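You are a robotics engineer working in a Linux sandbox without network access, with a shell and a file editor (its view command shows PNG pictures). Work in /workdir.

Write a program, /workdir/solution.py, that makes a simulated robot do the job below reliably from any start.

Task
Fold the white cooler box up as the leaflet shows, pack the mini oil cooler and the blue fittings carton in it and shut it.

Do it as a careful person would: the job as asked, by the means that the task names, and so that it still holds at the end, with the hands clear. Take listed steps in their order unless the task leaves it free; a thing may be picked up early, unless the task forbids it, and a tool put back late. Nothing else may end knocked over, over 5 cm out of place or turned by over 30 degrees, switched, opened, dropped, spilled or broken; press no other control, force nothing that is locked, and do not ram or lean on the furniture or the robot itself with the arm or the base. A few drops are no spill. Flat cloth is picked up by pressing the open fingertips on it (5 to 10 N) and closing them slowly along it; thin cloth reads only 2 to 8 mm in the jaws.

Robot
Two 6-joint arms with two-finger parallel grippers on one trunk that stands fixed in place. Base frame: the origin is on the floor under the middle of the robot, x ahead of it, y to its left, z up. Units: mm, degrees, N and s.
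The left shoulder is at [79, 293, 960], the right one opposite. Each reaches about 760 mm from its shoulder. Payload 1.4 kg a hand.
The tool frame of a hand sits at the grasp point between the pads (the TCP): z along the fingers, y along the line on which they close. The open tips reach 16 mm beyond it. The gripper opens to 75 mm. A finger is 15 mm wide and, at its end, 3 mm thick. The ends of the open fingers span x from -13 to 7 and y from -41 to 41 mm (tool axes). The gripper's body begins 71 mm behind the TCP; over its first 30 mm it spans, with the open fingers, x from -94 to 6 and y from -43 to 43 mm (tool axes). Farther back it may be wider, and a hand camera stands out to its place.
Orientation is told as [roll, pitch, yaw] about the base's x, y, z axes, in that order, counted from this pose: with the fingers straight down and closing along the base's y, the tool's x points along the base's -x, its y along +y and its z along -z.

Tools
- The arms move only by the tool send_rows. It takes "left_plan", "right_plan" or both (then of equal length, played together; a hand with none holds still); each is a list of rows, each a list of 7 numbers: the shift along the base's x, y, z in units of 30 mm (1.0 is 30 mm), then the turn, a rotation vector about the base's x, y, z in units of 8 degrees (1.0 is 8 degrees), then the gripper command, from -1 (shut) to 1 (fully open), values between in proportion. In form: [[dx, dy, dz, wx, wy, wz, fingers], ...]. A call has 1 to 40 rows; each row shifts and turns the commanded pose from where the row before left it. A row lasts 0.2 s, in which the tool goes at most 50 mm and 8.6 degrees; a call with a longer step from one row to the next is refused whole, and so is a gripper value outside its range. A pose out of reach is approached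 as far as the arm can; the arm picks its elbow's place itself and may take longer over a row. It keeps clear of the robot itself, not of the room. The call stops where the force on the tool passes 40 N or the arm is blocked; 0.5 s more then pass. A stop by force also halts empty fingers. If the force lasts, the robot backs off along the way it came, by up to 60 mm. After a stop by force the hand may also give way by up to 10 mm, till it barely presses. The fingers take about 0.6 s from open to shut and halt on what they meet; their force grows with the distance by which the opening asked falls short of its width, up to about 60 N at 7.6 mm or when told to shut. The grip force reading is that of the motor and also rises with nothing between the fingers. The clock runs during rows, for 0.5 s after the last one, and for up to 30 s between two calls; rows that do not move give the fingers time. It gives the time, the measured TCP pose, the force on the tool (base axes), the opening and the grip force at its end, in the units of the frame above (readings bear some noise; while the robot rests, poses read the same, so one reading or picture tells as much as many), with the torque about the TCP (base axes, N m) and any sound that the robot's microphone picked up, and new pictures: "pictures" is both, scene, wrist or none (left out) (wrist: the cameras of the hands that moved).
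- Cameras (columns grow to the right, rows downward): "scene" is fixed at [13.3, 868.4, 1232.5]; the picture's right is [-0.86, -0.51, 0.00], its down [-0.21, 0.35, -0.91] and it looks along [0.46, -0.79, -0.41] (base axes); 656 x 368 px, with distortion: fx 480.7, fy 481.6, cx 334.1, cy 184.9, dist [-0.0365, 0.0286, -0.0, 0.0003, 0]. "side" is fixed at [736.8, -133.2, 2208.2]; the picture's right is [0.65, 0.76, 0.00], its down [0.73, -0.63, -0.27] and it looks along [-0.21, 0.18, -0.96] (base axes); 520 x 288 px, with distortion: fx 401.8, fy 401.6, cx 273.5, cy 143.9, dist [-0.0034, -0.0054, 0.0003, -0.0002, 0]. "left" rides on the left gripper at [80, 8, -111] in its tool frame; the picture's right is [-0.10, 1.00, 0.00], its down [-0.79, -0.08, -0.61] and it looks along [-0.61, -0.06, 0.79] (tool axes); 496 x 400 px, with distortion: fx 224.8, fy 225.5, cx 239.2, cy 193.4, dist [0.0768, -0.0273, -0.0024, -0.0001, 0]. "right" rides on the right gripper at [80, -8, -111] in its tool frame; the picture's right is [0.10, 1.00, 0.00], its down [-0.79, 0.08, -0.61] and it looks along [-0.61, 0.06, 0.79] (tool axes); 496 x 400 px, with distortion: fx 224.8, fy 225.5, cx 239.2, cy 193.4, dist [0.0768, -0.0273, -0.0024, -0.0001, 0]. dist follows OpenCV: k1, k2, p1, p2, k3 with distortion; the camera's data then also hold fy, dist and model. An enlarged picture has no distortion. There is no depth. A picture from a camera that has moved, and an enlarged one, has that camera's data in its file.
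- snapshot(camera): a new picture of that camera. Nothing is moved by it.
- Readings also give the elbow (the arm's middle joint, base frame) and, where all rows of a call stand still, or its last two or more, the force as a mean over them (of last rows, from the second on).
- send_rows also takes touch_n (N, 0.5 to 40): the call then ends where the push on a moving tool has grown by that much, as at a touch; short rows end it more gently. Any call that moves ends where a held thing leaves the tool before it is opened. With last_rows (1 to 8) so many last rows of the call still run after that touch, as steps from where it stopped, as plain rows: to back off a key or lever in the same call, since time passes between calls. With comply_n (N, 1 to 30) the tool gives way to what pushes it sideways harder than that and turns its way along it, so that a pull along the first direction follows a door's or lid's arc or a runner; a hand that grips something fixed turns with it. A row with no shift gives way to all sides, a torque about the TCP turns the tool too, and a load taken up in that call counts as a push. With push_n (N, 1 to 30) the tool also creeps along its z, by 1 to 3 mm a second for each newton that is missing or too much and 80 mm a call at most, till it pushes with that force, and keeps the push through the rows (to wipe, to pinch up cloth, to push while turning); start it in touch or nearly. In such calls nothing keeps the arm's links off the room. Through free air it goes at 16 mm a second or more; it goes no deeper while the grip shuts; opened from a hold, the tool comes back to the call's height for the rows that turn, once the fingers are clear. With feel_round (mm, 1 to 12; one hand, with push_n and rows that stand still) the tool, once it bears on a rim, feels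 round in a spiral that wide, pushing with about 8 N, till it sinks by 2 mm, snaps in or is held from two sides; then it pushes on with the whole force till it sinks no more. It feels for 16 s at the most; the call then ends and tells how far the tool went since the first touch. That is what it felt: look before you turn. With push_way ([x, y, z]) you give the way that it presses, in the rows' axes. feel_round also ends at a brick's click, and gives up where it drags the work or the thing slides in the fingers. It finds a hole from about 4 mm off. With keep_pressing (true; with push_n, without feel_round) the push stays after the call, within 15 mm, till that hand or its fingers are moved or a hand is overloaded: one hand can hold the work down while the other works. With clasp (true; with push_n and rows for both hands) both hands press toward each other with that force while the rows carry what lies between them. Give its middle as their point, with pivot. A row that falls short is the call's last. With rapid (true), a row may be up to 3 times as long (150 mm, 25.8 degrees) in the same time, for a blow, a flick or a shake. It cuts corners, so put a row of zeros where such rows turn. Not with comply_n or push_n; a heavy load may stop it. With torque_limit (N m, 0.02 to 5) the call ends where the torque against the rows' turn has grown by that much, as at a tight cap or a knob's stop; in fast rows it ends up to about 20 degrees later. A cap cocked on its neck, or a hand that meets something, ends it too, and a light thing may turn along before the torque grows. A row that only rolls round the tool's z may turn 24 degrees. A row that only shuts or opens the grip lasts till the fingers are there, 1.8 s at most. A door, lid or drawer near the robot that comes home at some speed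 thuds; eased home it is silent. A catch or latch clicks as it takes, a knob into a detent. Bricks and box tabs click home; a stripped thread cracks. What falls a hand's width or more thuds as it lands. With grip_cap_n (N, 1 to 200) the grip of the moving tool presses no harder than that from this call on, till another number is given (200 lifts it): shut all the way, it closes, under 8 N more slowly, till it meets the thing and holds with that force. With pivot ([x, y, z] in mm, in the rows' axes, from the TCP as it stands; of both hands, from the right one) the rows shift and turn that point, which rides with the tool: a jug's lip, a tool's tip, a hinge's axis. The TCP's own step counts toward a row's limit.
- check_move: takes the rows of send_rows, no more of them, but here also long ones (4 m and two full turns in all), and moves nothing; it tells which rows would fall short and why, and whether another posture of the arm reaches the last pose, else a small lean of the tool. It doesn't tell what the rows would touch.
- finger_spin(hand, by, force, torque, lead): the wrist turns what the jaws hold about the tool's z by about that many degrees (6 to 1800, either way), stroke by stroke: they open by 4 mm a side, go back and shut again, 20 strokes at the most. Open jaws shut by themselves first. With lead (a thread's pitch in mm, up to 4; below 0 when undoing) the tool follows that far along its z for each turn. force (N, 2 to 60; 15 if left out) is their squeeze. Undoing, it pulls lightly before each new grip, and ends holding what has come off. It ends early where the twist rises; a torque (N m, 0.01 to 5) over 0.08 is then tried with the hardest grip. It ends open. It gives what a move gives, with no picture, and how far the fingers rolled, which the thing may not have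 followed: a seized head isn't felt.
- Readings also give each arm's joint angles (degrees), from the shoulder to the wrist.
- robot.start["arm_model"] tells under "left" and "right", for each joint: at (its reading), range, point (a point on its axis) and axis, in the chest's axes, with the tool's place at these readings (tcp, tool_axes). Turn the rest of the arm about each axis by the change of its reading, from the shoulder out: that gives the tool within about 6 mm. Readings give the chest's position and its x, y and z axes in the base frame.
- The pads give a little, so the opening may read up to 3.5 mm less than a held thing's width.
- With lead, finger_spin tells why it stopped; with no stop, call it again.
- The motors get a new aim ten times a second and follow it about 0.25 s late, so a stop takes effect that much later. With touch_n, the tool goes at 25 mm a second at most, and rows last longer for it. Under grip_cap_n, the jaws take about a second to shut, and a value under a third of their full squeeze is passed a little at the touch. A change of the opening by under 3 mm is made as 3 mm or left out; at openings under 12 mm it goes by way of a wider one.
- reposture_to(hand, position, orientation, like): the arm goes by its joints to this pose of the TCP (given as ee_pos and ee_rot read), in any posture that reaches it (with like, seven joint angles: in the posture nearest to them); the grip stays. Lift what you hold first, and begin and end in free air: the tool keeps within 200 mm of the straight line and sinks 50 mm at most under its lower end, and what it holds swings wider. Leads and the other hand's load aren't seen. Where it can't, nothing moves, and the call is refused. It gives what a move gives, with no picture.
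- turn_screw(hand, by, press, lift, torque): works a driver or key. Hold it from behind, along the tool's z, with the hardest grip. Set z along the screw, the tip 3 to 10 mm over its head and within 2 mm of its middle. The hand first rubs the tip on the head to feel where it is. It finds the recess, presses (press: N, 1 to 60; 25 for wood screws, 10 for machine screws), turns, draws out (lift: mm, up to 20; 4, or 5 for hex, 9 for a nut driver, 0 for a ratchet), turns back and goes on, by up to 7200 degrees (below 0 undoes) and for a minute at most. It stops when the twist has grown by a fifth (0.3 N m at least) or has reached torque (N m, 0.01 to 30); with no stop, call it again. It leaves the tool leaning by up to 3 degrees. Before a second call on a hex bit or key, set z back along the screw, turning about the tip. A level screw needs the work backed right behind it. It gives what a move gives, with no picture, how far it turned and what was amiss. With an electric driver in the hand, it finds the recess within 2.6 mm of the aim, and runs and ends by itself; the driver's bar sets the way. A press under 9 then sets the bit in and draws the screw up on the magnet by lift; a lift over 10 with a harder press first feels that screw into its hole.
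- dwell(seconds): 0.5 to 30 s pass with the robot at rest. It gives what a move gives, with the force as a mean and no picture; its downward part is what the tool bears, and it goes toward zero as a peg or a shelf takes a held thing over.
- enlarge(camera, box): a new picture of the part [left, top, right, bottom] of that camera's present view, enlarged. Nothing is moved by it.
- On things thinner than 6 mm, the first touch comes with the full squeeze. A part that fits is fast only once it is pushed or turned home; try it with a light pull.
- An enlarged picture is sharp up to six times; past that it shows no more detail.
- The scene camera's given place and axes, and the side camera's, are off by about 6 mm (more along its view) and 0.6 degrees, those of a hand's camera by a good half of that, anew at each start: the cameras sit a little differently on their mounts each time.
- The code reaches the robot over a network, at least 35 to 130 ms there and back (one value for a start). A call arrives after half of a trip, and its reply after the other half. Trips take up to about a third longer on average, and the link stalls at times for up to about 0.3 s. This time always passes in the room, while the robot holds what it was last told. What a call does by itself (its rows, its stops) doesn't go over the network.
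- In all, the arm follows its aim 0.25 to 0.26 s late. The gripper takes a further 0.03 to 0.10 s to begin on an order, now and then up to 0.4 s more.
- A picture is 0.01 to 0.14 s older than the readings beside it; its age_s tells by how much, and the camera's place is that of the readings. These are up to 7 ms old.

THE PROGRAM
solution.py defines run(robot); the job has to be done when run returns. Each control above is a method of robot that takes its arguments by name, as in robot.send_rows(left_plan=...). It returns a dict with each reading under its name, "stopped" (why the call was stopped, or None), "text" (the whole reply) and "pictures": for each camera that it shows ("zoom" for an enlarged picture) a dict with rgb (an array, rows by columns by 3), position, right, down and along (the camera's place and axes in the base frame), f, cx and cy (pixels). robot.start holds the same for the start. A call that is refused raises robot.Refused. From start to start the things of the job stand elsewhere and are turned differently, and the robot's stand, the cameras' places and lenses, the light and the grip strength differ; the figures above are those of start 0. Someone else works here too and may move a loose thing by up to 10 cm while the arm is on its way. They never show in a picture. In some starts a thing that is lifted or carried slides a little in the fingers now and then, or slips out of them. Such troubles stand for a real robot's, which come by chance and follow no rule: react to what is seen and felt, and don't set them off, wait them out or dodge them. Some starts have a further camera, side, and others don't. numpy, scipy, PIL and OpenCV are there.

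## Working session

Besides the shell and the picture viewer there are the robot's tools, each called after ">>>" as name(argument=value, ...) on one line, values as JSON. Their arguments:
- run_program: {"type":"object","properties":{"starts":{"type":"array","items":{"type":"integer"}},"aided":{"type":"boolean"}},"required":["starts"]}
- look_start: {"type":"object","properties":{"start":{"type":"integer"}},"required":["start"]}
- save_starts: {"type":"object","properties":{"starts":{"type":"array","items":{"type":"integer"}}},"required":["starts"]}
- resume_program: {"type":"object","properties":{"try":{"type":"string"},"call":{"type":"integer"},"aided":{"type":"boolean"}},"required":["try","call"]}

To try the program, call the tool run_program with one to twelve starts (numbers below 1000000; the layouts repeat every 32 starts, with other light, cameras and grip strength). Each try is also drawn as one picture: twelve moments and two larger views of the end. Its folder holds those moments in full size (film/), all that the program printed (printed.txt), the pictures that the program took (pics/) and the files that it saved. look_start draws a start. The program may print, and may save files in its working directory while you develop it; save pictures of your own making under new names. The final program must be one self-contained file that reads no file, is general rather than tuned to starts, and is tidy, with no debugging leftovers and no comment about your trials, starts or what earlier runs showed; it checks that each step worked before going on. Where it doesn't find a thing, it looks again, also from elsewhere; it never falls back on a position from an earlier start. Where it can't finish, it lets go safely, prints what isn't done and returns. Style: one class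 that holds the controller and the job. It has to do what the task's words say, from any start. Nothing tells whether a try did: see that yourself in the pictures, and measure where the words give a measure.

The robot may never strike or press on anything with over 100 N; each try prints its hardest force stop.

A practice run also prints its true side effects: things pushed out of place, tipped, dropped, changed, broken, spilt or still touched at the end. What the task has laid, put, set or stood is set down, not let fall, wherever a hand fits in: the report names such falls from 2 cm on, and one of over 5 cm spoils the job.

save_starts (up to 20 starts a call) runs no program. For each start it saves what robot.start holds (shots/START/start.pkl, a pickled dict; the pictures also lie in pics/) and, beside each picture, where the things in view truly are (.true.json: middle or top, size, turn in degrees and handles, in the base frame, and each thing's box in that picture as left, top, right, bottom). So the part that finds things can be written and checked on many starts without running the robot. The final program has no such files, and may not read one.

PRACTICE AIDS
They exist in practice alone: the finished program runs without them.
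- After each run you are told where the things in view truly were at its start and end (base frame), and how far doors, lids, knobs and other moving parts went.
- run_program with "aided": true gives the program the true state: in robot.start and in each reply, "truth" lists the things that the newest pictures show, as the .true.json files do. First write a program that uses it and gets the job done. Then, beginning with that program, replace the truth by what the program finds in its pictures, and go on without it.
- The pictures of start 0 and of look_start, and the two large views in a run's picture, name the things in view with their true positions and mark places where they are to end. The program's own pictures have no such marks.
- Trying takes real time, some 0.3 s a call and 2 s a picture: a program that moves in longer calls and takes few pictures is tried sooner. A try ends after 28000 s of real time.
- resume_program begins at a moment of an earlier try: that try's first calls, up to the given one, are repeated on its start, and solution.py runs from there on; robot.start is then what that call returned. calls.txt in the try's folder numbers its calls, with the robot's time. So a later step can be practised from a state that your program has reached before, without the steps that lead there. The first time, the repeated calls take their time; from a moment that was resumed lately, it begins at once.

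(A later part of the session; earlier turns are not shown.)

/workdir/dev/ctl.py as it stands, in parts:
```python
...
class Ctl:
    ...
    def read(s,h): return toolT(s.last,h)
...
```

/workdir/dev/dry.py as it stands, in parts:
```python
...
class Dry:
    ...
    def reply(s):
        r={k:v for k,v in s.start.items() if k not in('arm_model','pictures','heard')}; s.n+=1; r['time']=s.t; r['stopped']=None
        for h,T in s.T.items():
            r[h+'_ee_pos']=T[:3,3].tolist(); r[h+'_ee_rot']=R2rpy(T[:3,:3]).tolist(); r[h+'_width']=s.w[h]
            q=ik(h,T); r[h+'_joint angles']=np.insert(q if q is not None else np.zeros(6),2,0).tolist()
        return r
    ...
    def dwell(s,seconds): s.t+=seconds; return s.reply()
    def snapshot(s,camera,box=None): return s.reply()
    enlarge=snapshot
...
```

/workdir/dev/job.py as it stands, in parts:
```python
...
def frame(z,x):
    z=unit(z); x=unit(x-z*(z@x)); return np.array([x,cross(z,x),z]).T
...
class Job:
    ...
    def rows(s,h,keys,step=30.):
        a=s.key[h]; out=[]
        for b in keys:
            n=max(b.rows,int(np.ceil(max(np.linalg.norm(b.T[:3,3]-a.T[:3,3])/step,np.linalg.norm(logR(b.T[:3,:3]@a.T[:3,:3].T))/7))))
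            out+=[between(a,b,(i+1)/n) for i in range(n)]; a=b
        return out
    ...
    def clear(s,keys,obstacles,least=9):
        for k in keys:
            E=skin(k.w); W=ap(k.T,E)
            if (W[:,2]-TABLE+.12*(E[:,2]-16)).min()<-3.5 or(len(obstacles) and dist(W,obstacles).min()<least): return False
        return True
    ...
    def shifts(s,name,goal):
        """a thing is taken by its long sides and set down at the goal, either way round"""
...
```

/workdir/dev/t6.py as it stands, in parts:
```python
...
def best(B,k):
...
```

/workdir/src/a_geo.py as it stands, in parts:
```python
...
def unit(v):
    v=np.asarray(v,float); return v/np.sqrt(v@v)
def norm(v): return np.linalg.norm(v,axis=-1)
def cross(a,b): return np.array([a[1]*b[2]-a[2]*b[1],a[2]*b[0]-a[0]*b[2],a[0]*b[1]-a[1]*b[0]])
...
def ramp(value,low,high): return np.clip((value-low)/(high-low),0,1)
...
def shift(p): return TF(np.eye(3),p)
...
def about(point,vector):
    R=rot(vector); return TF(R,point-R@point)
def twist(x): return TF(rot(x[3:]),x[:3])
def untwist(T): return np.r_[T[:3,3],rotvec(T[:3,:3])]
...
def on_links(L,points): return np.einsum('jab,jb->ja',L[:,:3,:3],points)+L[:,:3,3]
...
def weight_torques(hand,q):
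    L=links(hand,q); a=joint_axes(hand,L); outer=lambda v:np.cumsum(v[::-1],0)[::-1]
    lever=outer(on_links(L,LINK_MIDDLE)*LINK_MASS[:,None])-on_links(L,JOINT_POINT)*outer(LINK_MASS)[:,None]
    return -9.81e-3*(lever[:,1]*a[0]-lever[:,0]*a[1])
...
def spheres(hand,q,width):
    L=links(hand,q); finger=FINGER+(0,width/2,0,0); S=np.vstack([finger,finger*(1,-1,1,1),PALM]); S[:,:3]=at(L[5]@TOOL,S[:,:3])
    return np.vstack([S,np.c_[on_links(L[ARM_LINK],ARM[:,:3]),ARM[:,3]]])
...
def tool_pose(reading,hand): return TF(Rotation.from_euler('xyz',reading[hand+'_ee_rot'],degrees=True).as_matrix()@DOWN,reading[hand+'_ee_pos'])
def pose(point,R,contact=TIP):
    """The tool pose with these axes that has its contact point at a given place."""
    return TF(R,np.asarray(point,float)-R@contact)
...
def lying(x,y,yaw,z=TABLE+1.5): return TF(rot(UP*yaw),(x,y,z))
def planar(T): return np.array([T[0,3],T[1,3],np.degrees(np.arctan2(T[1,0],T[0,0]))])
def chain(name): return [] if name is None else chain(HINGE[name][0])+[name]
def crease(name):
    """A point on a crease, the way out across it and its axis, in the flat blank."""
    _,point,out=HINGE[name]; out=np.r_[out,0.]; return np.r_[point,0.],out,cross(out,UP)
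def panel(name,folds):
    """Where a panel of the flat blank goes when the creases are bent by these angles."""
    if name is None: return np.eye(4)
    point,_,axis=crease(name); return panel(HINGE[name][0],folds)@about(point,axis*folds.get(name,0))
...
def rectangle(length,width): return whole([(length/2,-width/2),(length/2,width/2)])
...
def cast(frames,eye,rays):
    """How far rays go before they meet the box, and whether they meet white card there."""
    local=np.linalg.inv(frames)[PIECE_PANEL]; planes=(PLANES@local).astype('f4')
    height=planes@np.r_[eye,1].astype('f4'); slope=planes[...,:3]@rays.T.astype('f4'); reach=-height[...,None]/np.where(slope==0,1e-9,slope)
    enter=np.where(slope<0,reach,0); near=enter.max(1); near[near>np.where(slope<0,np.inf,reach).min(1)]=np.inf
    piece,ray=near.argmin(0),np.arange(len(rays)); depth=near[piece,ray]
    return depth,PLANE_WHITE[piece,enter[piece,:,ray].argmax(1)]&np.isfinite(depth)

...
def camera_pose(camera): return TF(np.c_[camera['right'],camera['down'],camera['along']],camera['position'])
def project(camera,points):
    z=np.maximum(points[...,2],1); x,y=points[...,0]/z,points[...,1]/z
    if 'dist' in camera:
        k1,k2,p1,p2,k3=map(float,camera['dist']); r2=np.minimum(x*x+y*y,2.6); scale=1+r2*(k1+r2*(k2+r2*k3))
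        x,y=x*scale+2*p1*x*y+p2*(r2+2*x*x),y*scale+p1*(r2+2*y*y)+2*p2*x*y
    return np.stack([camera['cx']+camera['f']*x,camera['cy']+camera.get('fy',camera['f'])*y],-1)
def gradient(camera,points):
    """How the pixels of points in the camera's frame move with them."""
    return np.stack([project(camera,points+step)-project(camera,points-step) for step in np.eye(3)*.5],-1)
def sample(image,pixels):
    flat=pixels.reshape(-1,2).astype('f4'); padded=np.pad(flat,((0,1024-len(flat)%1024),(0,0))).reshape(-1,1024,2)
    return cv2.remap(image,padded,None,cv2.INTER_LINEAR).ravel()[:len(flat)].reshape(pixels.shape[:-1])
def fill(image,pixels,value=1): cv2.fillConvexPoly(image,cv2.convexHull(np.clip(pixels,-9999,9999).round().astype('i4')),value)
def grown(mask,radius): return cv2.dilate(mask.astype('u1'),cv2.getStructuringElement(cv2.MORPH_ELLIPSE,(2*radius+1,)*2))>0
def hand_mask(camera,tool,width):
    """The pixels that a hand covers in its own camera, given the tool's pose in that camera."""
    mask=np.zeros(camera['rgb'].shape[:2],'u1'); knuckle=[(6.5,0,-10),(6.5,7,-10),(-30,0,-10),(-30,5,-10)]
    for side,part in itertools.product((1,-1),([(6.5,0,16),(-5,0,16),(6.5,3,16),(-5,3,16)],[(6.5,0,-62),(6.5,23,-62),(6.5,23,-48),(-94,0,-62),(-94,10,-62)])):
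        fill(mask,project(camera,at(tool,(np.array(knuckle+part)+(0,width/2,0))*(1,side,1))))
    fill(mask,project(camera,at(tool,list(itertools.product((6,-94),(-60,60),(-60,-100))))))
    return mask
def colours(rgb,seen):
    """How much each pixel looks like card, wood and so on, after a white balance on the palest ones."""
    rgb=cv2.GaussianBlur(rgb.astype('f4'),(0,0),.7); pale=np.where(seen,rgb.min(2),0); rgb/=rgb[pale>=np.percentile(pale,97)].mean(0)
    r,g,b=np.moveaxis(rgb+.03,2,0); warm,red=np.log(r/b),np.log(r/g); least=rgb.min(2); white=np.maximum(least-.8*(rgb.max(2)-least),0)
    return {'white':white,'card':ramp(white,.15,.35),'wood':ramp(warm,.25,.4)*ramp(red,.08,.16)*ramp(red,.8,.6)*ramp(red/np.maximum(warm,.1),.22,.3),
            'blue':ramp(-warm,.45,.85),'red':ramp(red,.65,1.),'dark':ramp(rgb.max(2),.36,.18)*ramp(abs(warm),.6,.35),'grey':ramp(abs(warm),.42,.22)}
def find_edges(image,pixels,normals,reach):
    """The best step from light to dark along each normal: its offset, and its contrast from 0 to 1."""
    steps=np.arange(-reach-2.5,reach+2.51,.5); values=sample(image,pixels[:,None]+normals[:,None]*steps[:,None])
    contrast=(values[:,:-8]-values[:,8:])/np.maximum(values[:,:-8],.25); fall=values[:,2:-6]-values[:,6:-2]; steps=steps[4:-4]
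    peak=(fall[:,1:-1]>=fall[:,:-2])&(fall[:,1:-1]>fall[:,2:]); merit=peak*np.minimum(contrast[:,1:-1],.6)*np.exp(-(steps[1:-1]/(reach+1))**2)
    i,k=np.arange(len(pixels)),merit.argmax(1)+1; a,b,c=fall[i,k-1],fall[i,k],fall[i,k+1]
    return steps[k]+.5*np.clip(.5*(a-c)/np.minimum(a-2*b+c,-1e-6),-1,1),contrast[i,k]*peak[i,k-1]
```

```bash
cd /workdir; cat > src/b_const.py <<'E'

# ---- What is estimated from the pictures

# Each arm has joint offsets, sag under its own weight, a tilt of its shoulder and an error in its camera's mount.
# SHAKE is the part of a camera's error that changes from picture to picture.
CAMERA={'left':slice(0,24),'right':slice(24,48),'scene':slice(48,54)}
SHAKE,BOX,FOLDS=slice(54,60),slice(60,63),slice(63,77)
FOLD={name:FOLDS.start+i for i,name in enumerate(HINGE)}
ARM_DOUBT=[1,1.5,1.5,2.5,1.5,1.5]+[.01,.15,.25,.5,.8,.01]+[3,3,3,.5,.5,.3]+[3,3,3,.3,.3,.3]
DOUBT=np.r_[ARM_DOUBT,ARM_DOUBT,[5]*3,[.5]*3,[.3]*3,[.08]*3,[300,300,180],[.2]*len(HINGE)]
def reckon(hand,q,error):
    """Where a tool truly is when its joints read q."""
    return shoulder_tilt(hand,error)@fk(hand,q+error[:6]+error[6:12]*weight_torques(hand,q))
def shoulder_tilt(hand,error): return shift(SHOULDER[hand])@twist(error[12:18])@shift(-SHOULDER[hand])
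def hunt(views,probes,rate,centre,radius,turn,step):
    """Tries a thing's probe points in the views at all poses near a guess; gives the best rating and its pose."""
    offsets=np.array([(x,y,0) for x,y in itertools.product(np.arange(-radius,radius+.1,step),repeat=2)]); best=(-np.inf,centre)
    turn_step=np.degrees(step/norm(probes[:,:2]).max())
    for angle in np.linspace(-turn,turn,2*int(np.ceil(turn/turn_step))+1):
        guess=centre@about(ZERO,UP*angle); rating=0
        for view in views:
            points=at(inv(view.eye)@guess,probes).astype('f4')+(offsets@view.eye[:3,:3]).astype('f4')[:,None]
            rating=rating+rate(view,project(view.camera,points))
        if rating.max()>best[0]: best=(rating.max(),shift(offsets[rating.argmax()])@guess)
    return best
def vote(view,colour,pixels):
    """From -0.5 to 0.5 by how much the pixels have that colour; 0 where they are hidden."""
    return sample(view.votes[colour],pixels)
E
cat > src/d_see.py <<'E'

    # ---- Seeing: one Kalman filter holds the arms' and cameras' errors, the box's pose and its folds

    def believe(s,state):
        s.state=state; s.box=lying(*state[BOX]); s.folds=dict(zip(HINGE,state[FOLDS]))
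    def doubt(s,entries,amount):
        entries=np.arange(len(DOUBT))[entries]; s.covariance[entries,entries]+=np.square(amount)
    def expect(s,box=None,spread=35,**folds):
        """Notes what a step should have done to the box, leaving the pictures to tell."""
        state=s.state.copy(); s.doubt(BOX,(3,3,1.5)); s.doubt(FOLDS,2.*(state[FOLDS]>5))
        if box is not None: state[BOX]=planar(box); s.doubt(BOX,(25,25,8))
        for name,angle in folds.items(): state[FOLD[name]]=angle; s.doubt(FOLD[name],spread)
        s.believe(state)
    def unsure(s): return [n for n in HINGE if s.covariance[FOLD[n],FOLD[n]]>15**2]
    def true_pose(s,hand): return reckon(hand,s.joints(hand),s.state[CAMERA[hand]])
    def joints(s,hand): return ik(hand,tool_pose(s.last,hand))
    def joints_for(s,hand,T):
        """What the joints have to read for the tool to truly be at T."""
        error=s.state[CAMERA[hand]]; q=ik(hand,inv(shoulder_tilt(hand,error))@T)
        return None if q is None else q-error[:6]-error[6:12]*weight_torques(hand,q-error[:6])
    def mount(s,hand,state): return s.mounts[hand]@twist(state[CAMERA[hand]][18:])
    def eye(s,view,state):
        error=state[CAMERA[view.name]]
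        fixed=reckon(view.name,view.q,error)@s.mount(view.name,state) if view.name in HANDS else camera_pose(view.camera)@twist(error)
        return fixed@twist(state[SHAKE])
    def picture(s,name):
        camera=s.call('snapshot',camera=name)['pictures'][name]; view=SimpleNamespace(name=name,camera=camera); hidden=np.zeros(camera['rgb'].shape[:2],'u1')
        if name in HANDS:
            view.q=ik(name,camera_pose(camera)@inv(s.mounts[name])); hidden=hand_mask(camera,inv(s.mount(name,s.state)),s.width(name))
        view.eye=s.eye(view,s.state)
        for hand in set(HANDS)-{name}:
            arm=spheres(hand,s.joints(hand),s.width(hand))
            for centre,radius in zip(at(inv(view.eye),arm[:,:3]),arm[:,3]):
                if centre[2]>radius: fill(hidden,project(camera,centre+radius*np.vstack([np.eye(3),-np.eye(3)])))
        view.seen=~grown(hidden,5); view.seen[[0,-1]]=view.seen[:,[0,-1]]=False; layers=colours(camera['rgb'],view.seen)
        view.white=layers.pop('white'); view.votes={n:(layer-.5)*view.seen for n,layer in layers.items()}
        return view
    def frames(s,view,state):
        """The panels' poses in a camera's frame."""
        base=inv(s.eye(view,state))@lying(*state[BOX]); folds=dict(zip(HINGE,state[FOLDS]))
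        return np.array([base@panel(n,folds) for n in PANELS])
    def features(s,view,state,panels):
        """The points of cut edges that should show white card on one side only, with normals away from it."""
        frames=s.frames(view,state); own=frames[EDGE_PANEL]; points=on_links(own,EDGE); pixels=project(view.camera,points)
        index=np.flatnonzero(panels[EDGE_PANEL]&(points[:,2]>40)&(sample(view.seen.astype('f4'),pixels)>.9))
        points,pixels=points[index],pixels[index]; slopes=gradient(view.camera,points)
        along=np.einsum('nab,nbc,nc->na',slopes,own[index,:3,:3],np.cross(UP,EDGE_OUT[index])); normals=along[:,::-1]*(1,-1)/(norm(along)[:,None]+1e-9)
        pixel=np.einsum('nab,nb->na',np.linalg.pinv(slopes),normals)
        depth,white=(a.reshape(4,-1) for a in cast(frames,ZERO,np.vstack([points+pixel*n for n in(-2.2,-.4,.4,2.2)])))
        way=(white[0]&white[1]&~white[2]).astype(int)-(white[3]&white[2]&~white[1])
        keep=(way!=0)&(depth[1:3].min(0)>1-5/norm(points))&(norm(along)*points[:,2]>.3*view.camera['f']); normals=normals*way[:,None]
        return index[keep],points[keep],pixels[keep],normals[keep]
    def sensitivity(s,view,state,panels,points,normals):
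        """How far the pixels of points on these panels move along their normals with each entry of the state."""
        slopes=np.einsum('na,nab->nb',normals,gradient(view.camera,points)); J=np.zeros((len(points),len(DOUBT))); eye=s.eye(view,state); frames=s.frames(view,state)
        turning=lambda pivot,axis:np.radians(np.cross(points-pivot,slopes)@axis)
        J[:,SHAKE]=-np.c_[slopes,turning(ZERO,np.eye(3))]
        if not hasattr(view,'coupling'): view.coupling=np.array([untwist(inv(eye)@s.eye(view,state+step))*100 for step in np.eye(len(DOUBT))[CAMERA[view.name]]/100]).T
        J[:,CAMERA[view.name]]=J[:,SHAKE]@view.coupling
        J[:,BOX]=np.c_[slopes@eye[:2,:3].T,turning(frames[0,:3,3],eye[2,:3])]
        for i,name in enumerate(HINGE):
            point,_,axis=crease(name); J[:,FOLD[name]]=turning(at(frames[i+1],point),frames[i+1,:3,:3]@axis)*MOVES[panels,i]
        return J
    def solve(s,state,J,offsets,scale):
        """The state and covariance that best explain measured offsets, with little heed to stray ones."""
        new=state
        for _ in range(4):
            weighted=J.T/(1+((offsets-J@(new-state))/scale)**2); covariance=np.linalg.solve(np.eye(len(DOUBT))+s.covariance@weighted@J,s.covariance)
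            new=s.state+covariance@weighted@(offsets+J@(state-s.state))
        return new,(covariance+covariance.T)/2
    def accept(s,state,covariance):
        state[SHAKE]=covariance[SHAKE]=covariance[:,SHAKE]=0; s.covariance=covariance; s.doubt(SHAKE,DOUBT[SHAKE]); s.believe(state)
    def align(s,view,state,hidden,reaches):
        """Draws the model's edges onto the picture's; gives the result and the share of edges that were met."""
        panels=np.array([not set(chain(n))&set(hidden) for n in PANELS])
        for reach in reaches:
            index,points,pixels,normals=s.features(view,state,panels)
            if len(index)<20: return state,None,0
            offsets,contrast=find_edges(view.white,pixels,normals,reach); J=s.sensitivity(view,state,EDGE_PANEL[index],points,normals); found=contrast>.3
            state,covariance=s.solve(state,J[found],offsets[found],max(.7,reach/4))
        return state,covariance,np.mean(found&(abs(offsets)<1.5))
    def place_roughly(s,view,radius,turn):
        """A state in which the box lies where its outline best fits the picture."""
        frames=np.array([panel(n,s.folds) for n in PANELS]); inside,outside=(on_links(frames[EDGE_PANEL],EDGE+EDGE_OUT*d) for d in(-8,8))
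        eye=at(inv(s.box),view.eye[:3,3]); pairs=np.flatnonzero(np.isinf(cast(frames,eye,outside-eye)[0])); pairs=pairs[::len(pairs)//45+1]
        rate=lambda view,pixels:vote(view,'card',pixels)@np.repeat([1,-1],len(pairs))
        _,box=hunt([view],np.vstack([inside[pairs],outside[pairs]])-MIDDLE[:3,3],rate,s.box@MIDDLE,radius,turn,14)
        corners=np.repeat(rim(rectangle(200,200),999),2,0); wanted=project(view.camera,at(inv(view.eye)@box@inv(MIDDLE),corners)); normals=np.tile(np.eye(2),(4,1))
        state=s.state.copy(); state[BOX]=planar(box@inv(MIDDLE)); state[BOX][2]-=360*round((state[BOX][2]-s.state[BOX][2])/360)
        for _ in range(2):
            points=at(s.frames(view,state)[0],corners); offsets=((wanted-project(view.camera,points))*normals).sum(1)
            state,_=s.solve(state,s.sensitivity(view,state,np.zeros(8,int),points,normals)/4,offsets/4,99)
        return state
    def scan(s,view,state,name,hidden):
        """The angle at which a flap's edges clearly fit the picture best, if there is one."""
        panels=np.array([name in chain(n) and set(chain(n))&set(hidden)=={name} for n in PANELS]); angles=np.arange(-2,126,2.); ratings=[]; state=state.copy()
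        for angle in angles:
            state[FOLD[name]]=angle; _,_,pixels,normals=s.features(view,state,panels)
            offsets,contrast=find_edges(view.white,pixels,normals,2) if len(pixels) else(0,0)
            ratings.append(np.sum(ramp(contrast,.15,.45)*ramp(np.abs(offsets),2.5,1)-.5))
        ratings=np.array(ratings); best=ratings.argmax()
        return angles[best] if ratings[best]>max(1,ratings[abs(angles-angles[best])>13].max())+2 else None
    def fit(s,view,radius=0,turn=0):
        """Updates the estimate from a picture if the box is found in it, searching so far round if need be."""
        hidden=s.unsure(); state,covariance,met=s.align(view,s.state,hidden,(12,7,4,2.5))
        if radius and met<.75: state,covariance,met=s.align(view,s.place_roughly(view,radius,turn),hidden,(12,7,4,2.5,2.5))
        if met<.55: return False
        for name in list(hidden):
            if chain(name)[:-1] and set(chain(name)[:-1])&set(hidden): continue
            angle=s.scan(view,state,name,hidden)
            if angle is not None:
                hidden.remove(name); state[FOLD[name]]=angle; state,covariance,_=s.align(view,state,hidden,(3,2.5))
        if covariance is None: return False
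        view.eye=s.eye(view,state); s.accept(state,covariance)
        return True
    def fit_fingers(s,hand):
        """Finds out from the open fingertips' outlines how the hand's camera sits."""
        outline=np.array([(6.5,6.3,-6),(6.5,3,16),(6.5,0,16),(-5,0,16),(-20,0,.5)]); shifts=np.array(list(itertools.product(range(-70,71,2),repeat=2)))
        ends=[(a+(b-a)*t,b-a) for a,b,count in zip(outline,outline[1:],(12,4,8,8)) for t in np.linspace(.15,.85,count)]; J=[]; offsets=[]
        for side in(1,-1):
            tool=inv(s.mount(hand,s.state)); points,along=np.swapaxes(ends,0,1); points=at(tool,(points+(0,s.width(hand)/2,0))*(1,side,1))
            x,y=project(s.robot.start['pictures'][hand],points[13]); camera=s.call('enlarge',camera=hand,box=[x-50,y-28,x+50,y+52])['pictures']['zoom']
            image=cv2.GaussianBlur(camera['rgb'][...,0].astype('f4'),(0,0),1.2); image/=np.percentile(image,80); pixels=project(camera,points); slopes=gradient(camera,points)
            along=np.einsum('nab,nb->na',slopes,along*(1,side,1)@tool[:3,:3].T); normals=side*along[:,::-1]*(-1,1)/norm(along)[:,None]
            outer,inner=(sample(image,pixels-normals*d+shifts[:,None]) for d in(4,-4)); best=shifts[np.clip((outer-inner)/(outer+.1),-.3,.3).sum(1).argmax()]
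            found,contrast=find_edges(image,pixels+best,normals,5); clear=contrast>.2
            if clear.mean()<.7 or clear[12:16].sum()<2: return False
            slopes=np.einsum('na,nab->nb',normals,slopes); rows=np.zeros((len(points),len(DOUBT))); rows[:,CAMERA[hand]][:,18:]=-np.c_[slopes,np.radians(np.cross(points,slopes))]
            J.append(rows[clear]); offsets.append((found+normals@best)[clear])
        J,offsets=np.vstack(J)/3,np.concatenate(offsets)/3; state,_=s.solve(s.state,J,offsets,99); offsets-=J@(state-s.state)
        if np.median(abs(offsets))>1: return False
        s.accept(*s.solve(state,J,offsets,1)); return True
E
cat > src/c_head.py <<'E'
class Job:
    """The controller and the job."""
    def __init__(s,robot):
        s.robot=robot; s.last=dict(robot.start); s.clicks=0
        s.mounts={h:inv(tool_pose(s.last,h))@camera_pose(robot.start['pictures'][h]) for h in HANDS}
        state=np.zeros(len(DOUBT)); state[BOX]=(450,50,0); s.covariance=np.diag(DOUBT**2); s.believe(state)
        s.goods={}; s.furniture=np.zeros((0,3)); s.tried=Counter()
        s.commanded,s.key,s.bias={},{},{}; s.lag={h:np.zeros(6) for h in HANDS}; s.holder=s.pin=None; s.anchor(*HANDS)
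    def call(s,name,**arguments):
        reply=getattr(s.robot,name)(**arguments); s.last.update(reply); s.clicks+=str(reply.get('heard')).count('click')
        return reply
    def width(s,hand): return s.last[hand+'_width']
E
cat > src/e_move.py <<'E'
    def anchor(s,*hands): pass
E
cat > dev/build.py <<'E'
import glob
open('/workdir/dev/built.py','w').write(''.join(open(f).read() for f in sorted(glob.glob('/workdir/src/?_*.py'))))
E
cat > dev/v1.py <<'E'
"""offline: survey logs"""
import sys,pickle,time; sys.path.insert(0,'/workdir/dev'); import build
from built import *
np.set_printoptions(precision=2,suppress=True,linewidth=200)
class Replay:
    def __init__(s,L): s.L=L; s.start=L[0][2]; s.i=0
    def snapshot(s,camera,box=None): r=s.L[s.i][2]; s.i+=1; return r
    enlarge=snapshot
def draw(s,v,state=None):
    im=v.camera['rgb'].copy(); im[~v.seen]//=2; _,_,px,n=s.features(v,s.state if state is None else state,np.ones(15,bool))
    if len(px):
        o,c=find_edges(v.white,px,n,2.5)
        for p,g in zip(px,(c>.3)&(abs(o)<1.5)): cv2.circle(im,tuple(p.round().astype(int).tolist()),1,(0,255,0) if g else(255,0,0),-1)
    return im
def truth(r): return {t['name']:t for t in r.get('truth',[])}
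if __name__=='__main__':
  for st in('10','42'):
    L=pickle.load(open(f'/workdir/runs/007_start{st}/log.pkl','rb')); R=Replay(L); s=Job(R)
    for h,i in(('left',4),('right',31)):
        order=iter((i+1,i)); R.enlarge=lambda **k:L[next(order)][2]; print(st,h,s.fit_fingers(h),untwist(s.mount(h,s.state)@inv(s.mounts[h])),pickle.load(open('/workdir/dev/model.pkl','rb'))[st,h][2][:3])
  for n in(0,2,5,7,10,13,14,19):
    L=pickle.load(open(f'/workdir/runs/065_start{n}/log.pkl','rb')); R=Replay(L); s=Job(R); t=time.time(); V=[]; b=truth(R.start)['white cooler box']; out=''
    for i,h in((2,'left'),(4,'right'),(7,'left'),(8,'right'),(0,'scene')):
        R.i=i; s.last.update(L[i-1 if i else 0][2]); v=s.picture(h); ok=s.fit(v,*((70,10) if V and any(x.ok for x in V) else(280,180))); v.ok=ok; V.append(v)
        out+=' %s %.2f'%(ok,s.align(v,s.state,[],(2.5,))[2])
    print(n,out,s.state[BOX]-np.r_[b['centre'][:2],b['yaw']],'%.1fs'%(time.time()-t))
    pickle.dump((s.state,s.covariance,V),open(f'/tmp/s{n}.pkl','wb'))
E
python3 dev/v1.py
```

```text
10 left False [-0.    0.    0.01  0.   -0.    0.  ] [-4.51 -0.23 -0.  ]
10 right False [-0.02  0.    0.   -0.   -0.   -0.  ] [2.22 1.58 4.1 ]
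42 left False [-0.01 -0.    0.02  0.   -0.    0.  ] [-2.77  0.3   0.91]
42 right False [-0.01  0.    0.01  0.   -0.    0.  ] [ 3.61 -0.1  -2.92]
0  True 0.83 True 0.91 True 0.86 True 0.84 True 0.77 [-10.84  -2.32  -0.54] 3.2s
2  True 0.85 True 0.78 True 0.87 True 0.98 True 0.73 [-4.7  -6.19 -0.32] 3.4s
5  True 0.89 True 0.90 True 0.90 True 0.84 True 0.82 [-5.69  1.57 -0.55] 2.9s
7  True 0.91 True 0.92 True 0.94 True 0.99 True 0.78 [5.45 1.46 0.36] 3.2s
10  True 0.80 True 0.79 True 0.85 True 0.93 True 0.74 [1.77 1.69 0.38] 3.1s
13  True 0.82 True 0.93 True 0.88 True 0.97 True 0.74 [ 2.78 -1.96 -0.15] 3.1s
14  True 0.86 True 0.81 True 0.92 True 0.87 True 0.80 [ 0.09  0.11 -0.04] 2.9s
19  True 0.74 True 0.70 True 0.71 True 0.80 True 0.80 [-7.67 -3.16 -0.39] 3.1s
```

```bash
cd /workdir; sed -i 's/normals=side\*along\[:,::-1\]\*(-1,1)\/norm/normals=side*along[:,::-1]*(1,-1)\/norm/' src/d_see.py; python3 dev/v1.py 2>&1 | head -4; python3 - <<'E'
import sys; sys.path.insert(0,'/workdir/dev')
from v1 import *
ims=[]
for n in(0,10,19):
    L=pickle.load(open(f'/workdir/runs/065_start{n}/log.pkl','rb')); s=Job(Replay(L)); st,s.covariance,V=pickle.load(open(f'/tmp/s{n}.pkl','rb')); s.believe(st)
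    ims.append(np.hstack([draw(s,V[0]),draw(s,V[3]),np.pad(draw(s,V[4]),((0,32),(0,0),(0,0)))]))
cv2.imwrite('/tmp/m.png',np.vstack(ims)[...,::-1])
E
```

```text
10 left True [-4.19 -0.86  0.2  -0.06  0.05  0.05] [-4.51 -0.23 -0.  ]
10 right True [ 1.52  1.36  4.77 -0.03  0.23  0.03] [2.22 1.58 4.1 ]
42 left True [-2.7   0.87  1.85 -0.05  0.14 -0.04] [-2.77  0.3   0.91]
42 right True [ 3.06 -0.19 -2.08  0.01  0.18  0.07] [ 3.61 -0.1  -2.92]
```

View /tmp/m.png

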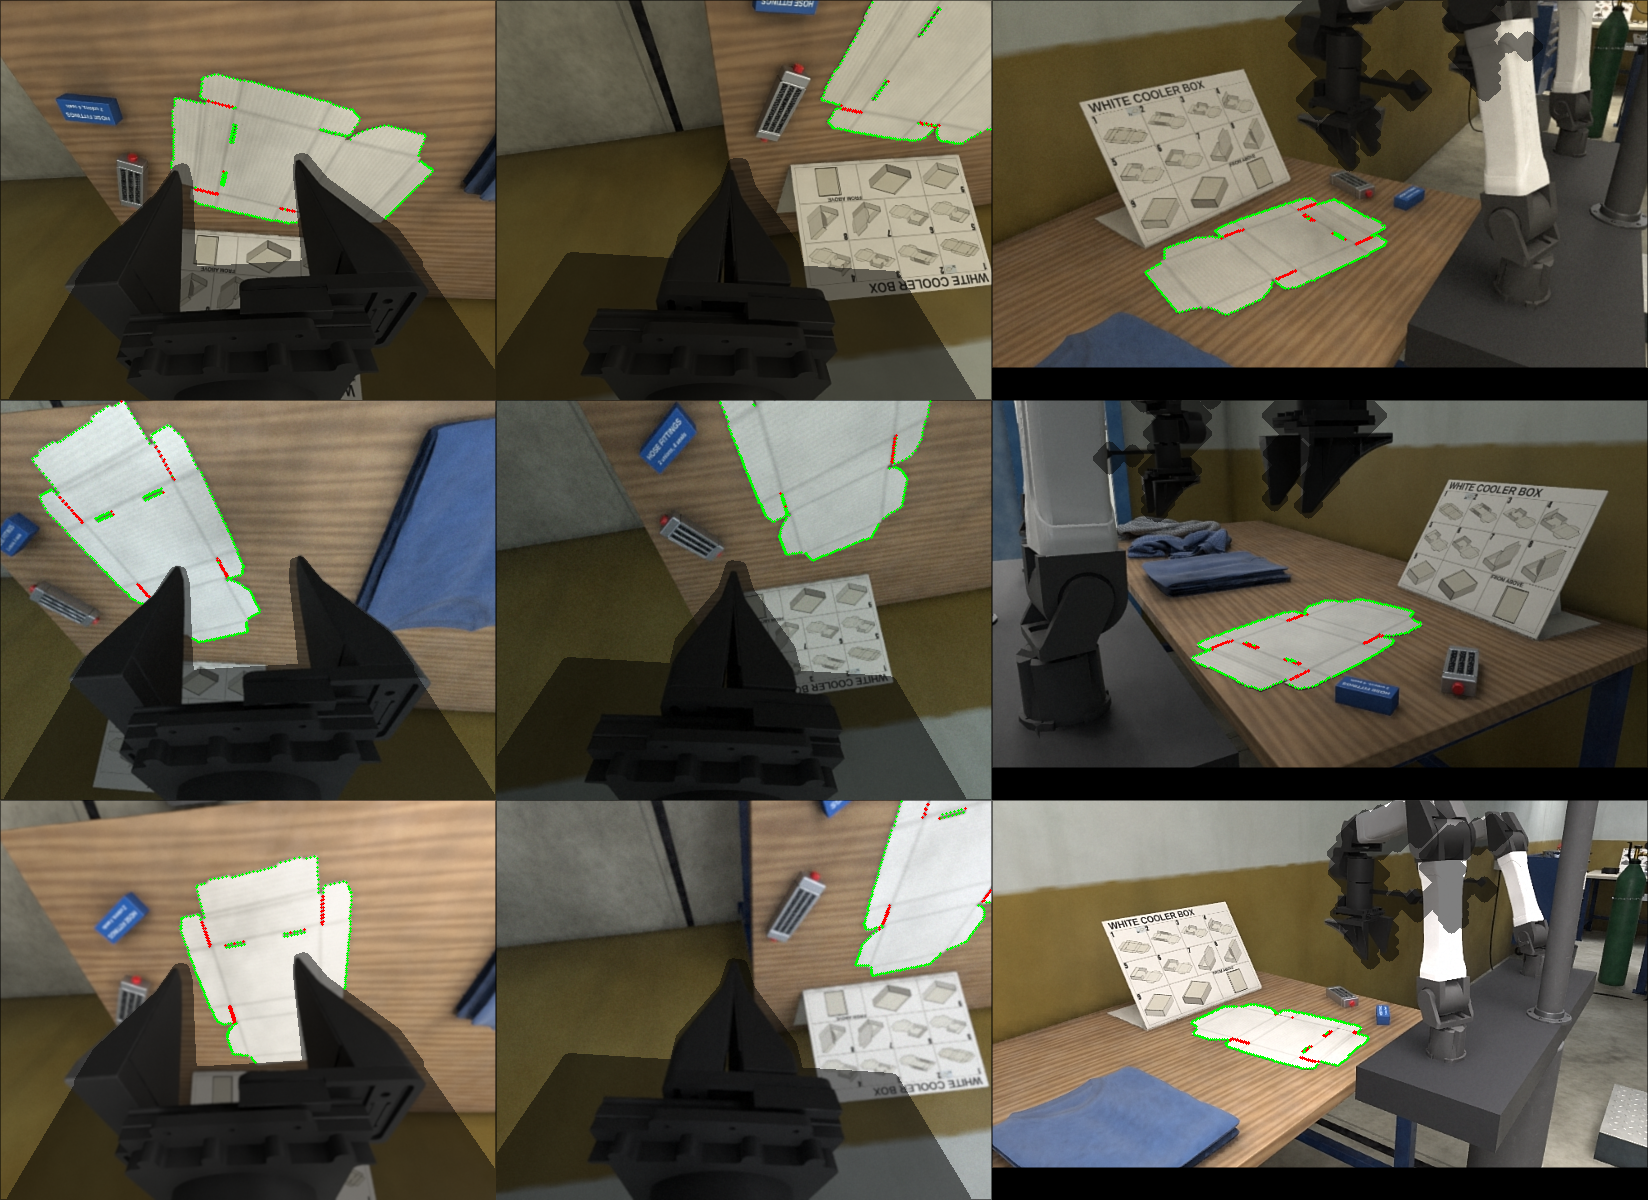

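```bash
cd /workdir; python3 - <<'E'
import re
p='src/d_see.py'; t=open(p).read()
t=t.replace("for n in(-2.2,-.4,.4,2.2)","for n in(-2,-.4,.4,2)").replace("way=(white[0]&white[1]&~white[2]).astype(int)-(white[3]&white[2]&~white[1])","way=((np.array([1,1,-1,-1])@white)/2).astype(int)")
t=t.replace("centre+radius*np.vstack([np.eye(3),-np.eye(3)])","centre+radius*BALL")
open(p,'w').write(t)
p='src/b_const.py'; t=open(p).read()
t=t.replace("def reckon","BALL=np.array([unit(v) for v in itertools.product((-1,0,1),repeat=3) if any(v)])\ndef reckon",1); open(p,'w').write(t)
E
python3 dev/v1.py | tail -8; python3 - <<'E'
import sys; sys.path.insert(0,'/workdir/dev')
from v1 import *
ims=[];lay=[]
for n in(0,13,14,10):
    L=pickle.load(open(f'/workdir/runs/065_start{n}/log.pkl','rb')); R=Replay(L); s=Job(R); st,s.covariance,V=pickle.load(open(f'/tmp/s{n}.pkl','rb')); s.believe(st)
    R.i=10; s.last.update(L[9][2]); v=s.picture('right'); print(s.fit(v)); g=truth(L[10][2])[COOLER]; T=lying(*g['centre'][:2],g['yaw'],766)
    Y,X=np.mgrid[-40:40:.25,-100:100:.25]; uv=project(v.camera,at(inv(v.eye)@T,np.stack([X,Y,X*0],-1))).astype('f4')
    im=cv2.remap(v.camera['rgb'],uv,None,cv2.INTER_CUBIC); im[::40,::4]=255; im[::4,::40]=255; ims.append(im)
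    w=V[3]; lay.append(np.hstack([cv2.resize(np.stack([w.votes[k] for k in ks],-1)*255+127.5,(397,320)).astype('u1') for ks in(('red','wood','blue'),('dark','card','grey'))]))
cv2.imwrite('/tmp/m.png',np.hstack([np.vstack(ims),np.vstack(lay)])[...,::-1])
E
```

```text
0  True 1.00 True 0.98 True 0.99 True 0.96 True 1.00 [-10.83  -2.17  -0.51] 3.2s
2  True 0.93 True 0.93 True 0.95 True 0.98 True 0.98 [-4.84 -5.97 -0.31] 3.1s
5  True 1.00 True 1.00 True 0.99 True 1.00 True 1.00 [-5.98  1.66 -0.54] 2.8s
7  True 1.00 True 1.00 True 1.00 True 1.00 True 0.97 [4.84 1.8  0.35] 2.8s
10  True 1.00 True 1.00 True 1.00 True 1.00 True 1.00 [1.49 1.71 0.39] 3.2s
13  True 1.00 True 1.00 True 1.00 True 1.00 True 1.00 [ 2.76 -2.01 -0.15] 3.1s
14  True 0.99 True 0.98 True 1.00 True 0.99 True 0.99 [-0.03  0.25 -0.04] 2.9s
19  True 0.97 True 0.93 True 0.98 True 0.99 True 1.00 [-7.79 -3.09 -0.38] 2.8s
True
False
False
True
```

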